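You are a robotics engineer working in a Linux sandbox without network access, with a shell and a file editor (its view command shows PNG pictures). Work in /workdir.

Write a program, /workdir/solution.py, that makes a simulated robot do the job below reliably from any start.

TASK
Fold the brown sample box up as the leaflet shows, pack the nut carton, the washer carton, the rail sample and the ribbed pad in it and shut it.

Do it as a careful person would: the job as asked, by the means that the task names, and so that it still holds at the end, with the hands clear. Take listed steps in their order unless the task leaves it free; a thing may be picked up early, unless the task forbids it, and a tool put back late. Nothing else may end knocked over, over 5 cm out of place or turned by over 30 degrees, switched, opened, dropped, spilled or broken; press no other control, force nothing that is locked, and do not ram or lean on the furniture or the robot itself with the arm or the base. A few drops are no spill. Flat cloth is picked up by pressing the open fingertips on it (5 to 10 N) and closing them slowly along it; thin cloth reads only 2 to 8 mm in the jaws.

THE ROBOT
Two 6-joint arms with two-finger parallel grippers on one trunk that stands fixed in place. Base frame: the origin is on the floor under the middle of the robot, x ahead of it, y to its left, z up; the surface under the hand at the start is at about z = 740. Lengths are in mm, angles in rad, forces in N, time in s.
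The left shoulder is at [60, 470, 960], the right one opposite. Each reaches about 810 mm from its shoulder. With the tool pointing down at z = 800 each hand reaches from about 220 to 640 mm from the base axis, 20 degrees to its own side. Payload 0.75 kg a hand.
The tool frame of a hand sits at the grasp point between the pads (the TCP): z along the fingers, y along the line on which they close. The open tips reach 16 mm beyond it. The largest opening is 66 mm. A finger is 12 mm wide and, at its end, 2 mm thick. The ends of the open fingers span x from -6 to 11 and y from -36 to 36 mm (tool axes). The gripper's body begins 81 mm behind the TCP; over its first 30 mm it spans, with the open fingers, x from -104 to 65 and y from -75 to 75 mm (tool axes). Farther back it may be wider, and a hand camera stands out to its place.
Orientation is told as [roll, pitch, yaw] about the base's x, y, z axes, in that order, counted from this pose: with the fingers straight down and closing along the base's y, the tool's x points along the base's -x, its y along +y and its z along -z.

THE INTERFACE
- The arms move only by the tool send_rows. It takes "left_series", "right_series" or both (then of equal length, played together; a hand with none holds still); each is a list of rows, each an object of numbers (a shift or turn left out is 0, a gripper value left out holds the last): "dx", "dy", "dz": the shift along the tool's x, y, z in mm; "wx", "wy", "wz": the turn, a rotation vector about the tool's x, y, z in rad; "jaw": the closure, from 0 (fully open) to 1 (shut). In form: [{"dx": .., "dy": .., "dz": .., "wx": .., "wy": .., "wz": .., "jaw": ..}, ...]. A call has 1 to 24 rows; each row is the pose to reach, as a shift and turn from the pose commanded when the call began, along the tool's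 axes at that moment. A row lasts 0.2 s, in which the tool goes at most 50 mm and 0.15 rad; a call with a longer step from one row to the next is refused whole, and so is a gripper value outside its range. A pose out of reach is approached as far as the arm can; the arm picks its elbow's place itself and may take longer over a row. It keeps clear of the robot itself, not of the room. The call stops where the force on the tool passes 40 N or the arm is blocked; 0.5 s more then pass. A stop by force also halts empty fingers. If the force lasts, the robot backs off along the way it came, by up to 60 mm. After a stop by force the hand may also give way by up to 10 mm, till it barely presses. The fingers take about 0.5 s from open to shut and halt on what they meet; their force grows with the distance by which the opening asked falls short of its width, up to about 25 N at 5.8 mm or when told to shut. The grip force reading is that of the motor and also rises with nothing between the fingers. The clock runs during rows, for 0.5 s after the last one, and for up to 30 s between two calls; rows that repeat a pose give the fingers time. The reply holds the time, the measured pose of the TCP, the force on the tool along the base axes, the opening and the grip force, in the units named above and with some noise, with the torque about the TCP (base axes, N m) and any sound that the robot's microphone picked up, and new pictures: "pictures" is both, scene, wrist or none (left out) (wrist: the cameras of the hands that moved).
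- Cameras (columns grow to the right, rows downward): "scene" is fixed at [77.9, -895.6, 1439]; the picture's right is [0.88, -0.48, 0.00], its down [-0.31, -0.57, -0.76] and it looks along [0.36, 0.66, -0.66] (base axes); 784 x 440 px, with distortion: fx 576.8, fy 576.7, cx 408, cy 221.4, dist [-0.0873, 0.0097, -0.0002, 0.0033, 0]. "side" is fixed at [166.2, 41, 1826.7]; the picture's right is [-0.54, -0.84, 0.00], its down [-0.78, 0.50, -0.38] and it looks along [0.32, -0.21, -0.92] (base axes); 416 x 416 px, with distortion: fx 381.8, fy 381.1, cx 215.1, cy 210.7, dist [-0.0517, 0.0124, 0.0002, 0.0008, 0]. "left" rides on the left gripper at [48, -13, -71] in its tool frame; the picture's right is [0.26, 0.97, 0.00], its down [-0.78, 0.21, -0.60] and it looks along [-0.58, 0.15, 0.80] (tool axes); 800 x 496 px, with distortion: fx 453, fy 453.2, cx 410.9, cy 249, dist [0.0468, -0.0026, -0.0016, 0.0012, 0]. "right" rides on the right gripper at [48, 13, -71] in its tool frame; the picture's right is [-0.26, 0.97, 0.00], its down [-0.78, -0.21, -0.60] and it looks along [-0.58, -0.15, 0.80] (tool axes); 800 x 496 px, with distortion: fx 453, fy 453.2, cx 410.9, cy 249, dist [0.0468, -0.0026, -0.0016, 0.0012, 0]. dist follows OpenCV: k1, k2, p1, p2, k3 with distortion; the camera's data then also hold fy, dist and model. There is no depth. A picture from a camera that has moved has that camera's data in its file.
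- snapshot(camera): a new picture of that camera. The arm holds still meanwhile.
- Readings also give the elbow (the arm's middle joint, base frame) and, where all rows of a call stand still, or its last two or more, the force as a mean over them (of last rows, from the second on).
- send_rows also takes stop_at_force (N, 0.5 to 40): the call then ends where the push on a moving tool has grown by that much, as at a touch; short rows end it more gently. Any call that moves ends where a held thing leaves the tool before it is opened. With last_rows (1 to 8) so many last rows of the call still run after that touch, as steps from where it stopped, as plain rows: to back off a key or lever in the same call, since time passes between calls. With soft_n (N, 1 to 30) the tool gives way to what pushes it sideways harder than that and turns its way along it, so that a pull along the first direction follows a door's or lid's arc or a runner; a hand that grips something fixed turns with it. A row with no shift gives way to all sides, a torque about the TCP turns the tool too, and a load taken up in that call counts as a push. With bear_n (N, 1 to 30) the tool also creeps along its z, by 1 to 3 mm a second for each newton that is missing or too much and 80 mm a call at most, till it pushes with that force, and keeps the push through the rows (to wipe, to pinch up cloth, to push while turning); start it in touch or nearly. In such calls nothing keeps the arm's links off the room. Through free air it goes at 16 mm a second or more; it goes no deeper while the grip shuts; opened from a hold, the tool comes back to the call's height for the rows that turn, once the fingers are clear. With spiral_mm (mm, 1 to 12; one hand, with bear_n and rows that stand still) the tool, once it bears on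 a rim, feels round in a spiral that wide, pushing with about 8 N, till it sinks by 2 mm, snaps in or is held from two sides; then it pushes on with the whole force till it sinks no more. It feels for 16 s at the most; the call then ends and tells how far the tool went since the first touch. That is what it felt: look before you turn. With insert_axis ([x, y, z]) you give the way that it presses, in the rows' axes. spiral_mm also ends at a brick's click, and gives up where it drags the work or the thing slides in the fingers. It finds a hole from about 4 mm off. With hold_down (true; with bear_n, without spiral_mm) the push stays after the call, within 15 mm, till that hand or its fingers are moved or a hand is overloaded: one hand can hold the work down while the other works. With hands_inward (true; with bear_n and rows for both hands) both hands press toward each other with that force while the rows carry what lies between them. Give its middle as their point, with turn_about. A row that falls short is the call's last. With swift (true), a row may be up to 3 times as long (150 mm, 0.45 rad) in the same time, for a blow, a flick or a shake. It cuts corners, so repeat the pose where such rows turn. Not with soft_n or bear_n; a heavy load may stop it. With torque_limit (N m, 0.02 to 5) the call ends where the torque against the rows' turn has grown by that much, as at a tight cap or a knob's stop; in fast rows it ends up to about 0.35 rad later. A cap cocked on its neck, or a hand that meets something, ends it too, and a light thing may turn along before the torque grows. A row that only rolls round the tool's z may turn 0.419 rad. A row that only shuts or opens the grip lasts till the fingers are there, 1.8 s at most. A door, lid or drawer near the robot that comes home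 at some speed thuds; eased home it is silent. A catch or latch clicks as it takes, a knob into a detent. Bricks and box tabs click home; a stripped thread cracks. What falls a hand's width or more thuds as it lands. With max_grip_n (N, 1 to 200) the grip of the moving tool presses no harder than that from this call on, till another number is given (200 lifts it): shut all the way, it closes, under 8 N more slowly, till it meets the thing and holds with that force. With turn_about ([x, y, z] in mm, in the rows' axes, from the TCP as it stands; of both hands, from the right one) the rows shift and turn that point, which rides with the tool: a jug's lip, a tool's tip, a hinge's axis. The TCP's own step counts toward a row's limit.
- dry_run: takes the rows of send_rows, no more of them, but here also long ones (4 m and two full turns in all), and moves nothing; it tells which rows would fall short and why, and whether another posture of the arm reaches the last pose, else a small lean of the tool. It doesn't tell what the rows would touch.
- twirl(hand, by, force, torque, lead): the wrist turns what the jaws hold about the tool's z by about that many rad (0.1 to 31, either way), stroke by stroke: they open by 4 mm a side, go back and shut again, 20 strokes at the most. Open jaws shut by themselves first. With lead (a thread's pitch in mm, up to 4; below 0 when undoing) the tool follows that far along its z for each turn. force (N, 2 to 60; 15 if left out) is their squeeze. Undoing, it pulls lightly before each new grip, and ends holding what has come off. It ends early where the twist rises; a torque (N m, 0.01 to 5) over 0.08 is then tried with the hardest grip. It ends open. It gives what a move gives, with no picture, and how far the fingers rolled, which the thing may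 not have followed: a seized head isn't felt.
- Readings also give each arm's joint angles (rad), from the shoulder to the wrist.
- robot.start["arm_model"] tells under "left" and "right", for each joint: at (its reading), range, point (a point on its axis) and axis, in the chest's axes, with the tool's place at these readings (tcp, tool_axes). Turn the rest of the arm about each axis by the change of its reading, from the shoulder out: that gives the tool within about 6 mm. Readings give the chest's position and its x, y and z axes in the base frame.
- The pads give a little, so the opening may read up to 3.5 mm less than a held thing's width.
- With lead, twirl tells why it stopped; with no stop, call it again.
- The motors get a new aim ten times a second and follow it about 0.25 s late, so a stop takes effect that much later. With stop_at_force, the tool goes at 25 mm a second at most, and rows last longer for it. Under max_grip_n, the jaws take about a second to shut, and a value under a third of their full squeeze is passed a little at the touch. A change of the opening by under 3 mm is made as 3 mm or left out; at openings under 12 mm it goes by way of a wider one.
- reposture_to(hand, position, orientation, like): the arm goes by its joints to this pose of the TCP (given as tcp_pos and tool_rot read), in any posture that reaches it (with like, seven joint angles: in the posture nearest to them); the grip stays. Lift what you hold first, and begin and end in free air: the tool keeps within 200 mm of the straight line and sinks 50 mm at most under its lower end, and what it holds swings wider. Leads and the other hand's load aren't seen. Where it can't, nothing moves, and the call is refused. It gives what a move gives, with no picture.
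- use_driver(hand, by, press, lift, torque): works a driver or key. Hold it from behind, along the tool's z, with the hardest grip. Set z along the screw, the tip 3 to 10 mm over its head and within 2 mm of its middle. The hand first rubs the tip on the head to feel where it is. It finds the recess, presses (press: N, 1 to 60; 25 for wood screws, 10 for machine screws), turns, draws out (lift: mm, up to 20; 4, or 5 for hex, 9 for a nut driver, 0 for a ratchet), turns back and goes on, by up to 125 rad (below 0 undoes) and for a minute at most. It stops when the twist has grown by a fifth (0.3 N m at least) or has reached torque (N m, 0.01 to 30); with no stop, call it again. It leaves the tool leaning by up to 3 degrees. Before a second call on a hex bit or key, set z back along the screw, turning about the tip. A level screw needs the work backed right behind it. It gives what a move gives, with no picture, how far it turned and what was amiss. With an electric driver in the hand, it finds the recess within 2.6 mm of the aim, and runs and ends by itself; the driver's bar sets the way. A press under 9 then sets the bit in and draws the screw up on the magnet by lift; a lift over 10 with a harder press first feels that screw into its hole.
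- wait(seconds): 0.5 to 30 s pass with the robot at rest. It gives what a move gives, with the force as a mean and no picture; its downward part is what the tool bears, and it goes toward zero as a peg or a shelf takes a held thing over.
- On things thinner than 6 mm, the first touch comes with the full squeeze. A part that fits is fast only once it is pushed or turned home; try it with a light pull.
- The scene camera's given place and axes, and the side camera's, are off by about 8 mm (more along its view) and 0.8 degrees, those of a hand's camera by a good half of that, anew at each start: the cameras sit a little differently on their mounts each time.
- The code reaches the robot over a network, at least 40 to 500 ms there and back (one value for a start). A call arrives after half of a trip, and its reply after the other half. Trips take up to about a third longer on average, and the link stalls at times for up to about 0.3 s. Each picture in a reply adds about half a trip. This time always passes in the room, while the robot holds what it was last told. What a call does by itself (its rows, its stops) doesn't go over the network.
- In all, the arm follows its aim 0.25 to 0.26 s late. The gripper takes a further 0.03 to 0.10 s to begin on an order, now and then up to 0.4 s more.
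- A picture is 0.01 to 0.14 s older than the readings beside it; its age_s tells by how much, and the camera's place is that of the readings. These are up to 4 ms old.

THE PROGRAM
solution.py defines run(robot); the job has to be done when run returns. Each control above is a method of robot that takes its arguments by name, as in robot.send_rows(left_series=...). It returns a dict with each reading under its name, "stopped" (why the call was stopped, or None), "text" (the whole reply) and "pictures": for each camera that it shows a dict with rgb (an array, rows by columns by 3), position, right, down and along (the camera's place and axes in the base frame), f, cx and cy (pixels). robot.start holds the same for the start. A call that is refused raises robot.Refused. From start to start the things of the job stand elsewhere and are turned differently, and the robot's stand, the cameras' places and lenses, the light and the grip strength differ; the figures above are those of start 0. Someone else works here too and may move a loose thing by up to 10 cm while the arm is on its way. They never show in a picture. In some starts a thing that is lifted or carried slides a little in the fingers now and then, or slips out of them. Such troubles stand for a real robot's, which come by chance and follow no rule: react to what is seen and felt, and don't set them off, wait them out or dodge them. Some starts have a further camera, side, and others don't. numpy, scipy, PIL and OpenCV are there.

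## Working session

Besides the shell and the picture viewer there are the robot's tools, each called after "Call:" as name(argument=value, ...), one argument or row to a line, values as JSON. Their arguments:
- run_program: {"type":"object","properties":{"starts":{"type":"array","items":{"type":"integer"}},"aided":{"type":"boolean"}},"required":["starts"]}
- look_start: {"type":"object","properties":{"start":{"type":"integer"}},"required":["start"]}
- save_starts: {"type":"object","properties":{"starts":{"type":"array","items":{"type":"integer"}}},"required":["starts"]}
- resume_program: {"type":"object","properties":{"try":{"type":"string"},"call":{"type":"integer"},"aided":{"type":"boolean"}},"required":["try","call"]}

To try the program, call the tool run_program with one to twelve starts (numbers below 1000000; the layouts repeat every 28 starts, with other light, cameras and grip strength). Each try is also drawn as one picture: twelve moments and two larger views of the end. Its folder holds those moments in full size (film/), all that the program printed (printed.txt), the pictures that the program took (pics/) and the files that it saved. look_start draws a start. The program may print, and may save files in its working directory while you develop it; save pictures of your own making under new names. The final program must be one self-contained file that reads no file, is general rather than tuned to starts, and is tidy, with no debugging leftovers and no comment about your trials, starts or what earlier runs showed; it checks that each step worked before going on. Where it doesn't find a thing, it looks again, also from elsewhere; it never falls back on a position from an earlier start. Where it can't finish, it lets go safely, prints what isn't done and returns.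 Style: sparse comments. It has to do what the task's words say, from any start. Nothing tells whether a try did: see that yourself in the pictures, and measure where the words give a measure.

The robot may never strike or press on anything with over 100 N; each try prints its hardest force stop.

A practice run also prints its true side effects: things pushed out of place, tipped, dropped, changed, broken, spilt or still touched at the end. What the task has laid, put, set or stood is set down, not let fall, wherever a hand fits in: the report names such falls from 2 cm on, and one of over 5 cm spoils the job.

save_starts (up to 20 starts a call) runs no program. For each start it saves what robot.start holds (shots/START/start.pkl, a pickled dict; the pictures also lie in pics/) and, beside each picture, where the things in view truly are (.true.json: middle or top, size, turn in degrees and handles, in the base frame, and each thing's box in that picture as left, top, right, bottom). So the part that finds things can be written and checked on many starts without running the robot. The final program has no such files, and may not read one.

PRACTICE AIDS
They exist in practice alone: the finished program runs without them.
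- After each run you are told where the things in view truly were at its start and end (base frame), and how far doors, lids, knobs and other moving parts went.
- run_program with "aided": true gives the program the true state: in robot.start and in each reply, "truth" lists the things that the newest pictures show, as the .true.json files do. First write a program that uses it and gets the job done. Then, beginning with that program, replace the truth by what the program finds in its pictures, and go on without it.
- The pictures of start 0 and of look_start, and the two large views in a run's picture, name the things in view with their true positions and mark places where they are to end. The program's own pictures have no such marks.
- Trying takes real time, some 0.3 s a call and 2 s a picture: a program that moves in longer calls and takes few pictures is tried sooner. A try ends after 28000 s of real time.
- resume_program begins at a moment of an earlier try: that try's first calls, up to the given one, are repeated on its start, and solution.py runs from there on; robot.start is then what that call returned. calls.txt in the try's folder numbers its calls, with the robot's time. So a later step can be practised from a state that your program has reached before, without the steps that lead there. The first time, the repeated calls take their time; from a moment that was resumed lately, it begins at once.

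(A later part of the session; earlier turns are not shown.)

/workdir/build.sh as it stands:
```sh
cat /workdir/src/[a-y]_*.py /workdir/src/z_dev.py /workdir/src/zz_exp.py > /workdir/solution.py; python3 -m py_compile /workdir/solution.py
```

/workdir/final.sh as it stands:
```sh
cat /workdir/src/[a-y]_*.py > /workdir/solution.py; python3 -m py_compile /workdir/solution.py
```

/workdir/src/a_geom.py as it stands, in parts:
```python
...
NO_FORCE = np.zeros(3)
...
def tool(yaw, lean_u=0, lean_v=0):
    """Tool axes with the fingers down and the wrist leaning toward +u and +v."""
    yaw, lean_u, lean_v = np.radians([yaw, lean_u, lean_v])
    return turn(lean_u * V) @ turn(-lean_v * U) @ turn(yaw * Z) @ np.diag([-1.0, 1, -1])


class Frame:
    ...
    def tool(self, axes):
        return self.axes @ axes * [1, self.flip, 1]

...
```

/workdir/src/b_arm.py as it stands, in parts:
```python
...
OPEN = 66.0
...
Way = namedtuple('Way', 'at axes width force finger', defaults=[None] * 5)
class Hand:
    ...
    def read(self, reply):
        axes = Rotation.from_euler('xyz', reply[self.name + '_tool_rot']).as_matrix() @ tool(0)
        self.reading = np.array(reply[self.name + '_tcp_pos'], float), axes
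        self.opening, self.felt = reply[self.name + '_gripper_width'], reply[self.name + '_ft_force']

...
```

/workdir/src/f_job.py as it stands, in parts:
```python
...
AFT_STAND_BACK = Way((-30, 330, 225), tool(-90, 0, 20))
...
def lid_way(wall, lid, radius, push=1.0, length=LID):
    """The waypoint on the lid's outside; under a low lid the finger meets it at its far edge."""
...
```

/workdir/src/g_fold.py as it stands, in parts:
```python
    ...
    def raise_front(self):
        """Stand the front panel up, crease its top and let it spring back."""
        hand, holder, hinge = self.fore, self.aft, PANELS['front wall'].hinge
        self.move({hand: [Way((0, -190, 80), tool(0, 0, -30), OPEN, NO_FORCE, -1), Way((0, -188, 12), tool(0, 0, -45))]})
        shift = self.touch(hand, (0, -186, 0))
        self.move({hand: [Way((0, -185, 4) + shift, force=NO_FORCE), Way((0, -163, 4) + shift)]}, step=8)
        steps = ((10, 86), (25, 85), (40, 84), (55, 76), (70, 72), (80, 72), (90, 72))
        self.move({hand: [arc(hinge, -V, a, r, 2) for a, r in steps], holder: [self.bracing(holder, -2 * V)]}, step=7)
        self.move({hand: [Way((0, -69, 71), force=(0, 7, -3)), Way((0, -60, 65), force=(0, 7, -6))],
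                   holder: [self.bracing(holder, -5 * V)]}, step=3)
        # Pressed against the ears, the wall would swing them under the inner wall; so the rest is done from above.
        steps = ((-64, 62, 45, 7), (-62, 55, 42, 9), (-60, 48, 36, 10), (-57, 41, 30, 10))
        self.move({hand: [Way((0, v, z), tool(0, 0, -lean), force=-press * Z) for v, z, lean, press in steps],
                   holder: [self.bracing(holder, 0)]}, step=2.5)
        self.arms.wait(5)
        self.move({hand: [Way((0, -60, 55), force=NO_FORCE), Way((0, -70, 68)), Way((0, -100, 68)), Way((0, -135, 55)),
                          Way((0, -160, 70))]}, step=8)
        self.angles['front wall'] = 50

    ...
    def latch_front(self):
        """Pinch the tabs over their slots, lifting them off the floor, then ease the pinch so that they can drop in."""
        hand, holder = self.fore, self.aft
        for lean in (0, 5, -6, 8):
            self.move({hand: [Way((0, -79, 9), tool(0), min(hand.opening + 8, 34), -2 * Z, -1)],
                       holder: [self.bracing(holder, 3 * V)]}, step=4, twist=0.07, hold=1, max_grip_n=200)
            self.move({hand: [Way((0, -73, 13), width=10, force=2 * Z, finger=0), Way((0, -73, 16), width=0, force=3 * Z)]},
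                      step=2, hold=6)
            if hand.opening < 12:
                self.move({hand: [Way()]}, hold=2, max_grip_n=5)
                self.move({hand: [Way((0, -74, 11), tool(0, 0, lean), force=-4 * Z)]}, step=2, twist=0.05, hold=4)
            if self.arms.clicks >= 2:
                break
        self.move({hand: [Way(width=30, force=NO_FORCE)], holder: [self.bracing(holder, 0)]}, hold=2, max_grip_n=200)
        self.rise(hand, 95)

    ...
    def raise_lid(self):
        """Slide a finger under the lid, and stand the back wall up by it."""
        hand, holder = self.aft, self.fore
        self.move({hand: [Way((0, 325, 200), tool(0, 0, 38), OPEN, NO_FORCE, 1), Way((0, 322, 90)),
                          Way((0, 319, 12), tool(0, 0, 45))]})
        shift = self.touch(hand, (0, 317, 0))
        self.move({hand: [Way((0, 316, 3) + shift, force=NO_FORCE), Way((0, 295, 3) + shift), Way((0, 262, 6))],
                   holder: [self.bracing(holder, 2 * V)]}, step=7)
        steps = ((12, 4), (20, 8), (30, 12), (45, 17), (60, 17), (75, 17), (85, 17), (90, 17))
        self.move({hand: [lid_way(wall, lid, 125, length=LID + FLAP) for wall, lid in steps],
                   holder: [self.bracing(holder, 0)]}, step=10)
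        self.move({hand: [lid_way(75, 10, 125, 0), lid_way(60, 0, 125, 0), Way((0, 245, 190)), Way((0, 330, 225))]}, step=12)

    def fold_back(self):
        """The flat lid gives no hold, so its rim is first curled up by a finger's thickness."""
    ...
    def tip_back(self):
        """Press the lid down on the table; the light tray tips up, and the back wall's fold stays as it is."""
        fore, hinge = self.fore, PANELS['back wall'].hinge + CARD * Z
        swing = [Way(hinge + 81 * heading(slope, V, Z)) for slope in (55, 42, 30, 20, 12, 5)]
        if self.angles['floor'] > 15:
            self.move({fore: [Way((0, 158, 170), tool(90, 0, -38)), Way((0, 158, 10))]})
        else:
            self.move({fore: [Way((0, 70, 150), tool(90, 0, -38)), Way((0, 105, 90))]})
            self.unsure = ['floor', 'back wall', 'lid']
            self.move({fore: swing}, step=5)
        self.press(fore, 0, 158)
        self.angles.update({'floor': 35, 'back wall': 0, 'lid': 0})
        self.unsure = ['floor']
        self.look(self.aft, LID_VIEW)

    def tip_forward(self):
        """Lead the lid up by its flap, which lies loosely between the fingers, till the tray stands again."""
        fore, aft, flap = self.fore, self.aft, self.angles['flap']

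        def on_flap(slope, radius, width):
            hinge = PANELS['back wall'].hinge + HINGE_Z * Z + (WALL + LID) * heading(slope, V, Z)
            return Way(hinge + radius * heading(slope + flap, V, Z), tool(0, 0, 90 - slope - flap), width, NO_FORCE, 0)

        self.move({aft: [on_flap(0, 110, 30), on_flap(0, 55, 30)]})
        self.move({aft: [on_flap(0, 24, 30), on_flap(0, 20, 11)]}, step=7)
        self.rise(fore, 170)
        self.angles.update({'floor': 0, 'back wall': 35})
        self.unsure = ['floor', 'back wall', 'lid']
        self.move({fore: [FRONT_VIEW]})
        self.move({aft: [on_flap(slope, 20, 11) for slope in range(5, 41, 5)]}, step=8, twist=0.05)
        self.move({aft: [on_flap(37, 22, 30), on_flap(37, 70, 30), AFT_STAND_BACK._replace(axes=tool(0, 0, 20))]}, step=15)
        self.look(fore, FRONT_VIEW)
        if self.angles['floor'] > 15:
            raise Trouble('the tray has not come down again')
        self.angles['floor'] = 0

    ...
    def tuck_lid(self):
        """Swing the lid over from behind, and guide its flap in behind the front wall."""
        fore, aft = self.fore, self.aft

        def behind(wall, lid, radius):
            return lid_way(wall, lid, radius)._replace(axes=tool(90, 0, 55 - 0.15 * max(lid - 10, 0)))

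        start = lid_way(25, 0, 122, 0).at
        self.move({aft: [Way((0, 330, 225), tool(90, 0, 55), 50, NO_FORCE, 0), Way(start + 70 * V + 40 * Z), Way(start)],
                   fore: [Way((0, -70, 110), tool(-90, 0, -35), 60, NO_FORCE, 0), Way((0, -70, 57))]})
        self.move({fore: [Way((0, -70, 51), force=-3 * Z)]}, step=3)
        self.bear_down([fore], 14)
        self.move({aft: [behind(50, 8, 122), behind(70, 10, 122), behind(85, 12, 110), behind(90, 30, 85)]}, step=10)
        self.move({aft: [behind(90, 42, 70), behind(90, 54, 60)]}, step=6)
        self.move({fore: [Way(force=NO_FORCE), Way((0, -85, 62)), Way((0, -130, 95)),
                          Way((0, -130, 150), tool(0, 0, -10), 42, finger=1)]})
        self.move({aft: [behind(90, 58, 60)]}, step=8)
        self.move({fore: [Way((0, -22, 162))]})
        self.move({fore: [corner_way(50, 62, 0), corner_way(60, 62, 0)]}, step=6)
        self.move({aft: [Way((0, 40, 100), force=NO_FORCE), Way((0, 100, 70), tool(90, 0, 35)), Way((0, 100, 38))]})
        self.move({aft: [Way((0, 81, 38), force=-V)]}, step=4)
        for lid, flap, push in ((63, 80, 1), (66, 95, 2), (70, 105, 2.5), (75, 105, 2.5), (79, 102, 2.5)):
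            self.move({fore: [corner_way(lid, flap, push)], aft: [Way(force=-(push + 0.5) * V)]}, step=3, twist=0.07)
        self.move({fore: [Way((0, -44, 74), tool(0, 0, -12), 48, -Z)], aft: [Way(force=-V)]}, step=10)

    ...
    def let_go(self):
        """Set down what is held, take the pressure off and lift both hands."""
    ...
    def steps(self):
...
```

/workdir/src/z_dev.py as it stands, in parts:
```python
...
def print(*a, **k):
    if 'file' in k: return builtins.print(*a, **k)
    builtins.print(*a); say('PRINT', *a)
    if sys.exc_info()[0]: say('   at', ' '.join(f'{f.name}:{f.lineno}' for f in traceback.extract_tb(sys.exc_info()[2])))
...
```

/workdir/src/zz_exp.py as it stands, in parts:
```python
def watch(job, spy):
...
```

```bash
cd /workdir && python3 - <<'EOF'
def sub(path, old, new):
    s = open(path).read()
    assert s.count(old) == 1, (path, old, s.count(old))
    open(path, 'w').write(s.replace(old, new))
g = 'src/g_fold.py'
sub(g, """tool(0, 0, -30), OPEN, NO_FORCE, -1), Way((0, -188, 12), tool(0, 0, -45))]})
""", """tool(0, 0, -30), OPEN, NO_FORCE, -1),
                          Way((0, -188, 12), tool(0, 0, -45))]})
""")
sub(g, """force=2 * Z, finger=0), Way((0, -73, 16), width=0, force=3 * Z)]},
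                      step=2, hold=6)
""", """force=2 * Z, finger=0),
                              Way((0, -73, 16), width=0, force=3 * Z)]}, step=2, hold=6)
""")
sub(g, """lid_way(60, 0, 125, 0), Way((0, 245, 190)), Way((0, 330, 225))]}, step=12)
""", """lid_way(60, 0, 125, 0),
                          Way((0, 245, 190)), Way((0, 330, 225))]}, step=12)
""")
sub(g, """on_flap(37, 70, 30), AFT_STAND_BACK._replace(axes=tool(0, 0, 20))]}, step=15)
""", """on_flap(37, 70, 30),
                         AFT_STAND_BACK._replace(axes=tool(0, 0, 20))]}, step=15)
""")
sub(g, """50, NO_FORCE, 0), Way(start + 70 * V + 40 * Z), Way(start)],
""", """50, NO_FORCE, 0),
                         Way(start + 70 * V + 40 * Z), Way(start)],
""")
EOF
awk 'length > 120 {print FILENAME": "FNR": "length; print}' src/[a-y]_*.py; sh build.sh; cat resume.py; cat exp_d.py; grep -n "^STEP\|^LOOK" runs/074_start232/out.txt | sed -n 20,40p | cut -c1-120
```

```text
# resume.py run call [file with experiment]: builds solution.py that starts from the saved state
import sys,pickle,glob,base64,zlib,os
d=sorted(glob.glob('/workdir/runs/'+sys.argv[1]+'*'))[-1]; n=int(sys.argv[2]); S=pickle.load(open(d+'/log.pkl','rb'))['states'][n]; S['n']=n
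os.system('sh /workdir/build.sh')
body=open(sys.argv[3]).read() if os.path.exists(sys.argv[3]) else 'def experiment(job, spy):\n    watch(job, spy); '+sys.argv[3]+'\n'
open('/workdir/solution.py','a').write('STATE = %r\n'%base64.b64encode(zlib.compress(pickle.dumps(S))).decode()+body); print(d,n)
DROPS = {'nut carton': (40, 20, 100), 'washer carton': (-40, 330, 120), 'rail sample': (10, -72, 88), 'ribbed pad': (-20, 10, 88)}
def experiment(job, spy):
    watch(job, spy); carry = job.carry
    def bad(target, axes, floor=0.0):
        hand, item = job.held[:2]
        if not floor or item.name not in DROPS: return carry(target, axes, floor)
        at = DROPS.pop(item.name); job.travel(hand, job.box.point(at), axes, at[2], step=25, carrying=True)
        job.arms.move(TABLE, {hand: [Way(width=OPEN)]}, hold=3); raise Trouble('dropped')
    job.carry = bad; steps(job, spy, 7)
228:STEP 5 fold the back wall up 189
238:LOOK 197 [406.6 -45.3] -8.7 
248:LOOK 205 [406.1 -45.6] -8.9 flap=23/21?
257:LOOK 213 [406.1 -45.2] -8.9 
268:LOOK 222 [405.8 -45.7] -8.8 back wall=35/35? lid=0/15? back ear1=84/90
269:STEP 6 turn the wings and the flap in 222
280:LOOK 231 [406.3 -44.5] -9.0 floor=30/0? back wall=0/30 back ear1=84/90
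291:LOOK 239 [406.4 -44.9] -8.9 back wall=0/30 back ear1=84/90 wing1=32/30?
301:LOOK 246 [406.7 -45. ] -8.8 back wall=0/30 back ear1=84/90 wing1=94/93?
311:LOOK 254 [406.1 -44.8] -8.9 back wall=0/30 back ear1=84/90 wing-1=36/36?
320:LOOK 261 [406.  -44.8] -8.9 back wall=0/30 back ear1=84/90 wing-1=96/94?
329:LOOK 267 [405.8 -46.7] -8.9 back wall=0/30 flap=54/56? back ear1=84/90
339:LOOK 275 [406.  -43.7] -9.4 floor=2/0? back wall=36/39? lid=2/0? back ear1=84/90
340:STEP 7 pack the nut carton 275
369:LOOK 296 [407.7 -46.1] -9.2 back ear1=84/90
371:STEP 8 pack the washer carton 296
400:LOOK 317 [407.5 -44.5] -9.4 back ear1=84/90
402:STEP 9 pack the rail sample 317
427:LOOK 335 [407.9 -45.8] -9.3 back ear1=84/90
429:STEP 10 pack the ribbed pad 335
455:LOOK 353 [407.8 -43.7] -9.3 
```

```bash
cd /workdir && cat > exp_t.py <<'EOF'
def experiment(job, spy):
    watch(job, spy); job.holder = job.fore
    job.let_go()
    steps(job, spy, 6, 8)
EOF
python3 resume.py 074_start232 246 exp_t.py
```

```text
/workdir/runs/074_start232 246
```

Call:
resume_program(
  try="074_start232",
  call=246,
  aided=true,
)

```text
start 232: the program ran to its end; ended at 708 s after 64 calls; force stops 0; side effects: none; picture: runs/075_start232/film.png
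truly, at the start (base frame, mm): brown sample box middle [396.0, 34.0, 741.0], turned 13.0 degrees; nut carton middle [561.0, 354.0, 749.0], turned -140.0 degrees; brown sample box inside top [396.0, 36.0, 743.0], turned 13.0 degrees; washer carton middle [450.0, 396.0, 749.0], turned -82.0 degrees; rail sample middle [393.0, -331.0, 750.0], turned -5.0 degrees; ribbed pad middle [591.0, -336.0, 749.0], turned -175.0 degrees; brown sample box back wall middle [374.0, 132.0, 741.0], turned to -0.0 degrees (shut 90.0, open 0.0); brown sample box lid middle [352.0, 225.0, 741.0], turned to 0.0 degrees (shut 90.0, open 0.0); brown sample box right lid wing middle [459.0, 253.0, 741.0], turned to 0.0 degrees (shut 90.0, open 0.0); brown sample box right back ear middle [491.0, 159.0, 741.0], turned to 0.0 degrees (shut 90.0, open 0.0); brown sample box lid flap middle [332.0, 314.0, 741.0], turned to 0.0 degrees (shut 90.0, open 0.0); brown sample box left lid wing middle [244.0, 203.0, 741.0], turned to 0.0 degrees (shut 90.0, open 0.0); brown sample box right side middle [514.0, 61.0, 741.0], turned to 0.0 degrees (shut 90.0, open 0.0); brown sample box left back ear middle [256.0, 105.0, 741.0], turned to 0.0 degrees (shut 90.0, open 0.0); brown sample box left front ear middle [302.0, -93.0, 741.0], turned to -0.0 degrees (shut 90.0, open 0.0); brown sample box left side middle [279.0, 7.0, 741.0], turned to 0.0 degrees (shut 90.0, open 0.0)
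truly, at the end (base frame, mm): brown sample box middle [406.0, -49.0, 741.0], turned -10.0 degrees; nut carton middle [453.0, -44.0, 752.0], turned 83.0 degrees; brown sample box inside top [406.0, -47.0, 743.0], turned -10.0 degrees; washer carton middle [450.0, 396.0, 749.0], turned -82.0 degrees; rail sample middle [393.0, -331.0, 750.0], turned -5.0 degrees; ribbed pad middle [591.0, -336.0, 749.0], turned -175.0 degrees; brown sample box wall top middle [393.0, -121.0, 790.0], turned to 80.3 degrees (shut 90.0, open 0.0); brown sample box right front ear middle [460.0, -133.0, 766.0], turned to 89.6 degrees (shut 90.0, open 0.0); brown sample box inner wall middle [394.0, -118.0, 767.0], turned to 98.7 degrees (shut 90.0, open 0.0); brown sample box right side middle [501.0, -66.0, 766.0], turned to 88.7 degrees (shut 90.0, open 0.0); brown sample box front wall middle [392.0, -125.0, 766.0], turned to 89.5 degrees (shut 90.0, open 0.0); brown sample box lid flap middle [445.0, 179.0, 873.0], turned to 53.8 degrees (shut 90.0, open 0.0); brown sample box right back ear middle [487.0, 11.0, 766.0], turned to 89.9 degrees (shut 90.0, open 0.0); brown sample box left front ear middle [326.0, -110.0, 766.0], turned to 89.6 degrees (shut 90.0, open 0.0); brown sample box back wall middle [422.0, 46.0, 756.0], turned to 35.7 degrees (shut 90.0, open 0.0); brown sample box left side middle [310.0, -32.0, 766.0], turned to 88.7 degrees (shut 90.0, open 0.0)
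truly, parts that move: brown sample box back wall turns from 90 (shut) to 0 (open) degrees: -0 at the start, -0.1 to 90.5 on the way, 35.7 at the end; brown sample box lid turns from 90 (shut) to 0 (open) degrees: 0 at the start, -0.1 to 15.2 on the way, 0.2 at the end; brown sample box right lid wing turns from 90 (shut) to 0 (open) degrees: 0 at the start, 0 to 157.1 on the way, 92.8 at the end; brown sample box right back ear turns from 90 (shut) to 0 (open) degrees: 0 at the start, -20.8 to 153.1 on the way, 89.9 at the end; brown sample box lid flap turns from 90 (shut) to 0 (open) degrees: 0 at the start, 0 to 113.1 on the way, 53.8 at the end; brown sample box left lid wing turns from 90 (shut) to 0 (open) degrees: 0 at the start, 0 to 156.7 on the way, 92.9 at the end; brown sample box right side turns from 90 (shut) to 0 (open) degrees: 0 at the start, 0 to 143.6 on the way, 88.7 at the end; brown sample box left back ear turns from 90 (shut) to 0 (open) degrees: 0 at the start, -19.6 to 150.6 on the way, 88.6 at the end
done 707.7
```

```bash
cd /workdir && head -60 runs/075_start232/out.txt | cut -c1-170
```

```text
      truth box [407, -36, 780] -10/30, nut [561, 354, 749] -140/0, washer [450, 396, 749] -82/0, rail [393, -331, 750] -5/0, ribbed [591, -336, 749] -175/0, back wall=30
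#248 bear_down:931 t=569.1 r [430. 110.   6.] lag [ 1.5 -1.   0. ] w49.8
#249 let_go:1682 t=569.9 l [498. 153. 222.] lag [-2.1  0.2  2.9] w65.9
#250 rise:927 t=570.9 l [498. 153. 225.] lag [-0.9 -0.2  5.8] w65.9
      truth box [407, -35, 780] -10/30
#251 let_go:1682 t=572.7 r [430. 110.   6.] lag [ 2.1 -0.1  0.7] w50.0
      truth box [406, -37, 780] -9/30, wall top=80
#252 let_go:1686 t=574.5 r [424.  74.  56.] lag [-1.6  0.1 -0.4] w50.0
      truth front wall=90, left front ear=90
#253 rise:927 t=576.1 r [424.  74. 133.] lag [-1.4  0.5  0.1] w50.0
STEP 6 turn the wings and the flap in 253
      truth right front ear=90
#254 rise:927 t=577.2 r [424.  74. 173.] lag [-0.1  1.8 -0.4] w50.0
#255 fold_wings:1605 t=578.8 l [ 20. 240. 212.] lag [-1.2 -0.8  0.4] w65.9 | r [  0. -10. 191.] lag [-0.6  0.1  2.4] w50.0
#256 tip_back:1569 t=581.8 r [ -0. 158.  13.] lag [ 0.6 -0.8 -0.3] w50.0
#257 press:1359 t=583.6 r [ -0. 158.   6.] lag [ 1.   0.1 -0. ] w50.0
#258 bear_down:931 t=585.2 r [431. 111.   6.] lag [ 1.1 -0.2 -0.1] w49.8
#259 look:1008 t=586.1 l [ 20. 240. 212.] lag [-1.5 -0.5  1.1] w65.9
LOOK 260 [405.4 -46.1] -8.8 floor=30/0? back wall=0/30 back ear1=84/90
#261 lift:1372 t=589.3 l [-138.  182.   12.] lag [-1.4  0.   2.3] w65.9
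#262 touch:935 t=591.0 l [-136.  182.    2.] lag [ 0.2 -1.   0.7] w65.9
#263 lift:1374 t=592.4 l [-132.  182.    0.] lag [0.4 1.6 2.1] w66.1 | r [  1. 159.   6.] lag [-0.4 -0.7 -0.1] w48.5
      truth left lid wing=77
#264 lift:1377 t=597.8 l [-102.  182.   40.] lag [0.3 0.8 1.7] w65.9
      truth left lid wing=38
#265 lift:1378 t=599.5 l [-139.  182.   35.] lag [0.1 0.4 0.1] w65.9 | r [  1. 159.   6.] lag [-0.7 -0.4 -0.1] w49.1
#266 rise:927 t=600.7 l [329. 150.  72.] lag [-1.8  0.7 -0.7] w65.9
#267 look:1008 t=602.7 l [-20. 210. 222.] lag [-3.2 -0.5 -0.8] w65.9
LOOK 268 [405.4 -46. ] -8.8 back wall=0/30 back ear1=84/90 wing-1=37/38?
#269 bend:1387 t=605.4 l [-139.  218.   26.] lag [-0.5  0.8  0.6] w65.9
      truth left lid wing=52
#270 bend:1388 t=608.0 l [-111.  218.   25.] lag [-5.4 -1.5 -1.5] w65.9
      truth left lid wing=155
#271 bend:1389 t=611.4 l [-65. 218.  15.] lag [ 0.2 -1.3  2.4] w65.9
      truth left lid wing=157
      truth left lid wing=93
#273 bend:1393 t=623.1 l [-122.  218.   80.] lag [-0.9  0.3 -0.2] w65.9
#274 look:1008 t=625.1 l [-20. 210. 222.] lag [-2.  -0.4 -1. ] w65.9
LOOK 275 [405.5 -46. ] -8.8 back wall=0/30 back ear1=84/90 wing-1=95/93?
#276 bend:1387 t=630.2 l [ -0. 314.  24.] lag [-2.5 -1.5 -1.8] w29.0
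      truth lid flap=41
#277 bend:1388 t=632.8 l [ -0. 287.  23.] lag [ 0.4 10.  -2.2] w29.8
      truth lid flap=113
#278 bend:1389 t=634.9 l [  0. 257.  28.] lag [0.4 0.9 2.5] w29.6
      truth lid flap=56
#279 bend:1393 t=637.5 l [ -0. 297.  78.] lag [-2.  -1.8  1.2] w29.0
#280 look:1008 t=641.1 l [ 20. 240. 212.] lag [-0.2  1.2  1. ] w65.9
LOOK 281 [405.2 -47.2] -8.8 back wall=0/30 flap=55/56? back ear1=84/90
#282 tip_forward:1587 t=646.0 l [ -0. 299.  48.] lag [-2.1 -1.5  2.1] w30.4
#283 tip_forward:1588 t=647.8 l [ -0. 279.  19.] lag [-0.4 -1.1  1. ] w11.3
      truth box [406, -36, 780] -9/30
#284 rise:927 t=651.8 r [431. 111. 173.] lag [-1.   0.4  0.1] w50.0
      truth box [406, -36, 780] -10/30
#285 tip_forward:1592 t=654.6 r [ -20. -160.  210.] lag [ 0.2  0.  -0.7] w64.9
      truth box [404, -48, 741] -10/0, lid flap=54, back wall=39
#286 tip_forward:1593 t=660.1 l [ -0. 221. 144.] lag [ 0.2 -0.1  1. ] w11.3
#287 tip_forward:1594 t=663.4 l [-30. 330. 226.] lag [-2.3 -0.6  1.3] w30.4
#288 look:1008 t=664.3 r [ -20. -160.  210.] lag [-0.4 -1.5 -0.2] w64.9
LOOK 289 [405.1 -45.4] -9.4 floor=1/0? back wall=37/39? lid=0/0? back ear1=84/90
STEP 7 pack the nut carton 289
```

```bash
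cd /workdir && grep -n -B12 -A3 "^LOOK 243" runs/074_start230/out.txt | cut -c1-170; ls runs/074_start230/pics | sed -n 1,200p | tr '\n' ' ' | cut -c1-1500
```

```text
286-LOOK 234 [408.9  42.8] 9.9 back wall=37/36? lid=0/16?
287-STEP 6 turn the wings and the flap in 234
288-      truth box [407, 46, 741] -169/0, lid=2
289-#235 rise:924 t=585.1 l [406.  59. 171.] lag [0.  2.1 1.2] w49.5
290-#237 fold_wings:1596 t=592.3 r [ 20. 240. 212.] lag [-0.2 -1.2  0.3] w66.0 | l [ -0. -10. 191.] lag [ 1.4 -1.5 -3.4] w49.5
291-#238 tip_back:1563 t=594.5 l [ -0. 105.  93.] lag [-0.1 -1.3 -1.5] w49.5
292-      truth box [408, 37, 777] -169/28, back wall=31
293-#239 tip_back:1565 t=599.7 l [ -0. 157.  13.] lag [ 2.1 -0.9 -1.3] w49.5
294-      truth box [409, 34, 781] -169/31
295-#240 press:1354 t=601.7 l [  0. 158.   6.] lag [ 1.8 -0.5  0.2] w49.8
296-#241 bear_down:928 t=603.7 l [ 436. -113.    6.] lag [1.5 1.  0.2] w49.5
297-#242 look:1005 t=605.0 r [ 20. 240. 212.] lag [ 0.3 -1.1 -0.4] w66.0
298:LOOK 243 [409.4  41.9] 9.8 floor=0/0? back wall=0/31
299-#244 lift:1367 t=608.4 r [138. 182.  12.] lag [ 0.3 -0.7  0. ] w66.0
300-#245 touch:932 t=610.2 r [136. 182.   2.] lag [ 1.6 -0.6 -0. ] w65.5
301-      truth left lid wing=5
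000_left.json 000_left.png 000_right.json 000_right.png 000_scene.json 000_scene.png 000_side.json 000_side.png 005_left.json 005_left.png 006_right.json 006_right.png 008_left.json 008_left.png 010_right.json 010_right.png 012_left.json 012_left.png 013_right.json 013_right.png 016_left.json 016_left.png 017_right.json 017_right.png 020_left.json 020_left.png 021_right.json 021_right.png 023_left.json 023_left.png 024_right.json 024_right.png 029_left.json 029_left.png 031_left.json 031_left.png 036_right.json 036_right.png 039_right.json 039_right.png 055_right.json 055_right.png 057_right.json 057_right.png 074_left.json 074_left.png 076_right.json 076_right.png 081_left.json 081_left.png 082_right.json 082_right.png 084_left.json 084_left.png 085_right.json 085_right.png 088_left.json 088_left.png 089_right.json 089_right.png 091_left.json 091_left.png 092_right.json 092_right.png 104_left.json 104_left.png 114_left.json 114_left.png 123_left.json 123_left.png 133_left.json 133_left.png 141_left.json 141_left.png 152_left.json 152_left.png 163_left.json 163_left.png 172_right.json 172_right.png 182_right.json 182_right.png 193_right.json 193_right.png 201_left.json 201_left.png 210_left.json 210_left.png 222_left.json 222_left.png 242_left.json 242_left.png 251_right.json 251_right.png 259_right.json 259_right.png 268_right.json 268_right.png 278_right.json 278_right.png 288_right.json 288_right.png 297_right.json 297_right.png 304_right.json 304_right.png 313_right.json 
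```

```bash
cd /workdir && ls runs/074_start230/pics | grep png | tail -32 | tr '\n' ' '; python3 - <<'EOF'
import pickle
L=pickle.load(open('/workdir/runs/074_start230/log.pkl','rb'))
print([(v['n'],v['hand'],v['by']) for v in L['views']][-32:])
EOF
```

```text
210_left.png 222_left.png 242_left.png 251_right.png 259_right.png 268_right.png 278_right.png 288_right.png 297_right.png 304_right.png 313_right.png 320_right.png 327_right.png 336_left.png 339_left.png 341_left.png 352_left.png 354_left.png 357_left.png 360_left.png 373_left.png 376_left.png 378_left.png 392_left.png 396_right.png 398_right.png 413_left.png 417_right.png 419_right.png 435_left.png 437_left.png 463_left.png [(172, 'left', 'look:1006'), (182, 'left', 'look:1006'), (201, 'left', 'look:1006'), (209, 'right', 'look:1006'), (217, 'right', 'look:1006'), (225, 'right', 'look:1006'), (234, 'right', 'look:1006'), (243, 'right', 'look:1006'), (251, 'right', 'look:1006'), (258, 'right', 'look:1006'), (266, 'right', 'look:1006'), (273, 'right', 'look:1006'), (279, 'right', 'look:1006'), (287, 'left', 'look:1006'), (290, 'left', 'follow:1091'), (292, 'left', 'follow:1091'), (303, 'left', 'look:1006'), (305, 'left', 'search:1060'), (308, 'left', 'follow:1091'), (310, 'left', 'follow:1091'), (323, 'left', 'look:1006'), (326, 'left', 'follow:1091'), (328, 'left', 'follow:1091'), (341, 'left', 'look:1006'), (345, 'right', 'follow:1091'), (347, 'right', 'follow:1091'), (361, 'left', 'look:1006'), (365, 'right', 'follow:1091'), (367, 'right', 'follow:1091'), (382, 'left', 'look:1006'), (384, 'left', 'look:1006'), (409, 'left', 'look:1006')]
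```

View /workdir/runs/074_start230/pics/288_right.png

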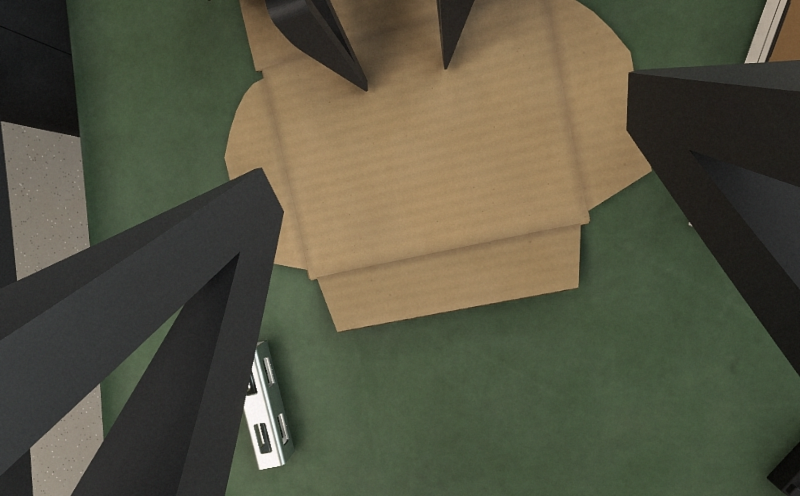

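```bash
cd /workdir && python3 - <<'EOF'
def sub(path, old, new):
    s = open(path).read()
    assert s.count(old) == 1, (path, old, s.count(old))
    open(path, 'w').write(s.replace(old, new))
g = 'src/g_fold.py'
sub(g, """        self.angles.update({'floor': 35, 'back wall': 0, 'lid': 0})
        self.unsure = ['floor']
""", """        self.angles.update({'floor': 31, 'back wall': 0, 'lid': 0})
        self.unsure = []
""")
EOF
cp -r src src_bak9; sh final.sh; wc solution.py; python3 - <<'EOF'
import ast,re
src=open('/workdir/solution.py').read(); tree=ast.parse(src)
names=[n.name for n in ast.walk(tree) if isinstance(n,(ast.FunctionDef,ast.ClassDef))]
names+=[t.id for n in tree.body if isinstance(n,ast.Assign) for tt in n.targets for t in ast.walk(tt) if isinstance(t,ast.Name)]
names+=[a.asname or a.name for n in tree.body if isinstance(n,(ast.Import,ast.ImportFrom)) for a in n.names]
print('unused:',[n for n in set(names) if len(re.findall(r'\b'+re.escape(n)+r'\b',src))<2])
print(re.findall(r'.*(?:open\(|pickle|truth|start \d|trial|debug|TODO).*',src))
EOF
grep -n "#" solution.py | cut -c1-150
```

```text
 1721 10617 86857 solution.py
unused: ['run']
[]
28:# ---------------------------------------------------------------- geometry
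97:# ---------------------------------------------------------------- arms
110:# A waypoint: place of the tip, tool axes, opening, force to apply, and the finger whose tip
111:# is meant (+1, -1, or 0 for the middle). What is left out stays as it was.
325:# ---------------------------------------------------------------- seeing
490:# ---------------------------------------------------------------- the box
506:# Each panel: the one it hangs on, a point of its hinge, the way it points when flat, its outline.
507:# The floor and the back wall share a hinge on the table, and either may be the one that is raised.
707:# ---------------------------------------------------------------- the samples
786:    # Dull metal and the sheen on the table look alike, so both readings are tried.
798:# In the tool's axes from the tip: where to hover for two looks, and balls of 35 mm round the gripper's body.
859:# ---------------------------------------------------------------- the job
861:# Where both arms reach every crease, for a lid that points to the left.
863:# Tip and leans for the right hand; the left one mirrors them.
867:# Views of the blank in the box frame, for the hand at its front wall and the hand at its lid.
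880:# The part of the floor that the fingers reach and the lid's wings and flap leave free, and each item's place in it.
938:    # ------------------------------------------------------------ finding the things
1016:    # ------------------------------------------------------------ handling the samples
1275:            # What lies untidily but cannot be gripped again is left for the lid to tell.
1282:    # ------------------------------------------------------------ bringing the blank within reach
1351:    # ------------------------------------------------------------ folding
1439:        # Turning the ear in bends its side outward a little.
1465:        # Pressed against the ears, the wall would swing them under the inner wall; so the rest is done from above.
1511:            # A half-raised wall blurs the fit, and the other hand has held the box still.
1614:        # A flap that is bent only part way presses on the front wall, and that keeps the lid shut.
1663:    # ------------------------------------------------------------ the whole job
```

Call:
run_program(
  starts=[236,237,238,239,240,241,242,243,246,247],
)

```text
start 236: the program ran to its end; ended at 941 s after 424 calls; force stops 0; side effects: none; picture: runs/076_start236/film.png
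truly, at the start (base frame, mm): brown sample box middle [420.0, -125.0, 741.0], turned -20.0 degrees; nut carton middle [431.0, 298.0, 749.0], turned -84.0 degrees; brown sample box inside top [421.0, -124.0, 743.0], turned -20.0 degrees; washer carton middle [438.0, 410.0, 749.0], turned -172.0 degrees; rail sample middle [574.0, -359.0, 750.0], turned -147.0 degrees; ribbed pad middle [483.0, -395.0, 749.0], turned -122.0 degrees; brown sample box front wall middle [385.0, -220.0, 741.0], turned to -0.0 degrees (shut 90.0, open 0.0); brown sample box wall top middle [376.0, -245.0, 741.0], turned to -0.0 degrees (shut 90.0, open 0.0); brown sample box inner wall middle [366.0, -270.0, 741.0], turned to 0.0 degrees (shut 90.0, open 0.0); brown sample box left lid wing middle [386.0, 100.0, 741.0], turned to 0.0 degrees (shut 90.0, open 0.0); brown sample box left back ear middle [342.0, 11.0, 741.0], turned to 0.0 degrees (shut 90.0, open 0.0); brown sample box right front ear middle [497.0, -263.0, 741.0], turned to -0.0 degrees (shut 90.0, open 0.0); brown sample box left front ear middle [272.0, -179.0, 741.0], turned to -0.0 degrees (shut 90.0, open 0.0); brown sample box right side middle [533.0, -167.0, 741.0], turned to 0.0 degrees (shut 90.0, open 0.0); brown sample box left side middle [307.0, -83.0, 741.0], turned to 0.0 degrees (shut 90.0, open 0.0); brown sample box lid middle [489.0, 59.0, 741.0], turned to 0.0 degrees (shut 90.0, open 0.0)
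truly, at the end (base frame, mm): brown sample box middle [395.0, -44.0, 741.0], turned -8.0 degrees; nut carton middle [444.0, -36.0, 752.0], turned -96.0 degrees; brown sample box inside top [396.0, -42.0, 743.0], turned -8.0 degrees; washer carton middle [356.0, -9.0, 752.0], turned 82.0 degrees; rail sample middle [397.0, -27.0, 753.0], turned -98.0 degrees; brown sample box wall top middle [385.0, -117.0, 790.0], turned to 81.3 degrees (shut 90.0, open 0.0); brown sample box front wall middle [384.0, -120.0, 766.0], turned to 89.5 degrees (shut 90.0, open 0.0); brown sample box inner wall middle [385.0, -113.0, 767.0], turned to 97.8 degrees (shut 90.0, open 0.0); brown sample box left front ear middle [318.0, -107.0, 766.0], turned to 89.6 degrees (shut 90.0, open 0.0); brown sample box lid flap middle [386.0, -108.0, 765.0], turned to 85.4 degrees (shut 90.0, open 0.0); brown sample box back wall middle [407.0, 33.0, 766.0], turned to 87.7 degrees (shut 90.0, open 0.0); brown sample box lid middle [396.0, -37.0, 787.0], turned to 94.3 degrees (shut 90.0, open 0.0); brown sample box left back ear middle [337.0, 39.0, 766.0], turned to 89.4 degrees (shut 90.0, open 0.0); brown sample box right back ear middle [475.0, 19.0, 766.0], turned to 89.4 degrees (shut 90.0, open 0.0); brown sample box left lid wing middle [306.0, -26.0, 769.0], turned to 93.9 degrees (shut 90.0, open 0.0); brown sample box left side middle [300.0, -30.0, 766.0], turned to 89.6 degrees (shut 90.0, open 0.0)
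truly, parts that move: brown sample box front wall turns from 90 (shut) to 0 (open) degrees: -0 at the start, -0 to 90.8 on the way, 89.5 at the end; brown sample box wall top turns from 90 (shut) to 0 (open) degrees: -0 at the start, -0.1 to 98.4 on the way, 81.3 at the end; brown sample box inner wall turns from 90 (shut) to 0 (open) degrees: 0 at the start, 0 to 105.8 on the way, 97.8 at the end; brown sample box left lid wing turns from 90 (shut) to 0 (open) degrees: 0 at the start, 0 to 158.4 on the way, 93.9 at the end; brown sample box left back ear turns from 90 (shut) to 0 (open) degrees: 0 at the start, -25.7 to 150.7 on the way, 89.4 at the end; brown sample box right front ear turns from 90 (shut) to 0 (open) degrees: -0 at the start, -16.3 to 143.1 on the way, 89.6 at the end; brown sample box left front ear turns from 90 (shut) to 0 (open) degrees: -0 at the start, -25.7 to 150.4 on the way, 89.6 at the end; brown sample box right side turns from 90 (shut) to 0 (open) degrees: 0 at the start, 0 to 142 on the way, 89.5 at the end
The box is folded, packed and shut.

start 237: the program ran to its end; ended at 854 s after 362 calls; force stops 0; side effects: none; picture: runs/076_start237/film.png
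truly, at the start (base frame, mm): brown sample box middle [439.0, -20.0, 741.0], turned -6.0 degrees; nut carton middle [444.0, 424.0, 749.0], turned 42.0 degrees; brown sample box inside top [439.0, -18.0, 743.0], turned -6.0 degrees; washer carton middle [607.0, 364.0, 749.0], turned 149.0 degrees; rail sample middle [484.0, -284.0, 750.0], turned 42.0 degrees; ribbed pad middle [621.0, -373.0, 749.0], turned -167.0 degrees; brown sample box left front ear middle [309.0, -110.0, 741.0], turned to -0.0 degrees (shut 90.0, open 0.0); brown sample box left lid wing middle [349.0, 189.0, 741.0], turned to 0.0 degrees (shut 90.0, open 0.0); brown sample box left back ear middle [329.0, 92.0, 741.0], turned to 0.0 degrees (shut 90.0, open 0.0); brown sample box inner wall middle [423.0, -174.0, 741.0], turned to 0.0 degrees (shut 90.0, open 0.0); brown sample box wall top middle [426.0, -147.0, 741.0], turned to -0.0 degrees (shut 90.0, open 0.0); brown sample box front wall middle [429.0, -120.0, 741.0], turned to -0.0 degrees (shut 90.0, open 0.0); brown sample box lid middle [458.0, 175.0, 741.0], turned to 0.0 degrees (shut 90.0, open 0.0); brown sample box left side middle [319.0, -8.0, 741.0], turned to 0.0 degrees (shut 90.0, open 0.0); brown sample box back wall middle [449.0, 80.0, 741.0], turned to -0.0 degrees (shut 90.0, open 0.0); brown sample box lid flap middle [468.0, 266.0, 741.0], turned to 0.0 degrees (shut 90.0, open 0.0)
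truly, at the end (base frame, mm): brown sample box middle [409.0, -57.0, 741.0], turned -9.0 degrees; nut carton middle [454.0, -48.0, 752.0], turned -97.0 degrees; brown sample box inside top [409.0, -56.0, 743.0], turned -9.0 degrees; washer carton middle [368.0, -21.0, 752.0], turned 81.0 degrees; rail sample middle [410.0, -36.0, 753.0], turned 81.0 degrees; ribbed pad middle [361.0, -85.0, 752.0], turned -99.0 degrees; brown sample box wall top middle [397.0, -130.0, 790.0], turned to 80.6 degrees (shut 90.0, open 0.0); brown sample box front wall middle [396.0, -133.0, 766.0], turned to 89.5 degrees (shut 90.0, open 0.0); brown sample box inner wall middle [398.0, -126.0, 767.0], turned to 98.4 degrees (shut 90.0, open 0.0); brown sample box lid flap middle [398.0, -122.0, 765.0], turned to 86.4 degrees (shut 90.0, open 0.0); brown sample box left front ear middle [330.0, -119.0, 766.0], turned to 89.6 degrees (shut 90.0, open 0.0); brown sample box right front ear middle [464.0, -141.0, 766.0], turned to 89.6 degrees (shut 90.0, open 0.0); brown sample box back wall middle [421.0, 19.0, 766.0], turned to 88.4 degrees (shut 90.0, open 0.0); brown sample box lid middle [410.0, -51.0, 787.0], turned to 93.5 degrees (shut 90.0, open 0.0); brown sample box left back ear middle [352.0, 26.0, 766.0], turned to 90.6 degrees (shut 90.0, open 0.0); brown sample box right back ear middle [489.0, 4.0, 766.0], turned to 89.5 degrees (shut 90.0, open 0.0)
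truly, parts that move: brown sample box left front ear turns from 90 (shut) to 0 (open) degrees: -0 at the start, -27.8 to 153.8 on the way, 89.6 at the end; brown sample box left lid wing turns from 90 (shut) to 0 (open) degrees: 0 at the start, 0 to 164.3 on the way, 97.6 at the end; brown sample box left back ear turns from 90 (shut) to 0 (open) degrees: 0 at the start, -27.7 to 154.2 on the way, 90.6 at the end; brown sample box inner wall turns from 90 (shut) to 0 (open) degrees: 0 at the start, 0 to 109.6 on the way, 98.4 at the end; brown sample box wall top turns from 90 (shut) to 0 (open) degrees: -0 at the start, -0.2 to 99 on the way, 80.6 at the end; brown sample box front wall turns from 90 (shut) to 0 (open) degrees: -0 at the start, -0.1 to 91.1 on the way, 89.5 at the end; brown sample box lid turns from 90 (shut) to 0 (open) degrees: 0 at the start, -0.2 to 93.5 on the way, 93.5 at the end; brown sample box left side turns from 90 (shut) to 0 (open) degrees: 0 at the start, 0 to 146.1 on the way, 89.8 at the end
The box is folded, packed and shut.

start 238: the program ran to its end; ended at 921 s after 420 calls; force stops 0; side effects: none; picture: runs/076_start238/film.png
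truly, at the start (base frame, mm): brown sample box middle [422.0, -78.0, 741.0], turned 24.0 degrees; nut carton middle [563.0, 189.0, 749.0], turned 90.0 degrees; brown sample box inside top [421.0, -77.0, 743.0], turned 24.0 degrees; washer carton middle [479.0, 245.0, 749.0], turned 167.0 degrees; rail sample middle [571.0, -382.0, 750.0], turned -166.0 degrees; ribbed pad middle [446.0, -412.0, 749.0], turned -121.0 degrees; brown sample box left front ear middle [354.0, -221.0, 741.0], turned to -0.0 degrees (shut 90.0, open 0.0); brown sample box lid middle [342.0, 101.0, 741.0], turned to 0.0 degrees (shut 90.0, open 0.0); brown sample box left side middle [312.0, -127.0, 741.0], turned to 0.0 degrees (shut 90.0, open 0.0); brown sample box lid flap middle [305.0, 184.0, 741.0], turned to 0.0 degrees (shut 90.0, open 0.0); brown sample box front wall middle [463.0, -170.0, 741.0], turned to -0.0 degrees (shut 90.0, open 0.0); brown sample box wall top middle [474.0, -195.0, 741.0], turned to -0.0 degrees (shut 90.0, open 0.0); brown sample box inner wall middle [485.0, -220.0, 741.0], turned to 0.0 degrees (shut 90.0, open 0.0); brown sample box right lid wing middle [441.0, 149.0, 741.0], turned to 0.0 degrees (shut 90.0, open 0.0); brown sample box back wall middle [381.0, 14.0, 741.0], turned to -0.0 degrees (shut 90.0, open 0.0); brown sample box left lid wing middle [240.0, 59.0, 741.0], turned to 0.0 degrees (shut 90.0, open 0.0)
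truly, at the end (base frame, mm): brown sample box middle [418.0, -52.0, 741.0], turned -9.0 degrees; nut carton middle [469.0, -43.0, 752.0], turned 84.0 degrees; brown sample box inside top [418.0, -50.0, 743.0], turned -9.0 degrees; washer carton middle [380.0, -17.0, 752.0], turned 81.0 degrees; rail sample middle [424.0, -34.0, 753.0], turned -98.0 degrees; brown sample box wall top middle [406.0, -125.0, 790.0], turned to 80.8 degrees (shut 90.0, open 0.0); brown sample box front wall middle [406.0, -128.0, 766.0], turned to 89.5 degrees (shut 90.0, open 0.0); brown sample box inner wall middle [407.0, -121.0, 767.0], turned to 98.3 degrees (shut 90.0, open 0.0); brown sample box lid flap middle [408.0, -116.0, 765.0], turned to 85.2 degrees (shut 90.0, open 0.0); brown sample box left front ear middle [340.0, -114.0, 766.0], turned to 89.6 degrees (shut 90.0, open 0.0); brown sample box right front ear middle [473.0, -135.0, 766.0], turned to 89.6 degrees (shut 90.0, open 0.0); brown sample box back wall middle [430.0, 25.0, 766.0], turned to 87.5 degrees (shut 90.0, open 0.0); brown sample box lid middle [419.0, -45.0, 787.0], turned to 94.5 degrees (shut 90.0, open 0.0); brown sample box left back ear middle [361.0, 31.0, 766.0], turned to 89.4 degrees (shut 90.0, open 0.0); brown sample box right back ear middle [498.0, 10.0, 766.0], turned to 89.5 degrees (shut 90.0, open 0.0); brown sample box left lid wing middle [329.0, -33.0, 769.0], turned to 92.9 degrees (shut 90.0, open 0.0)
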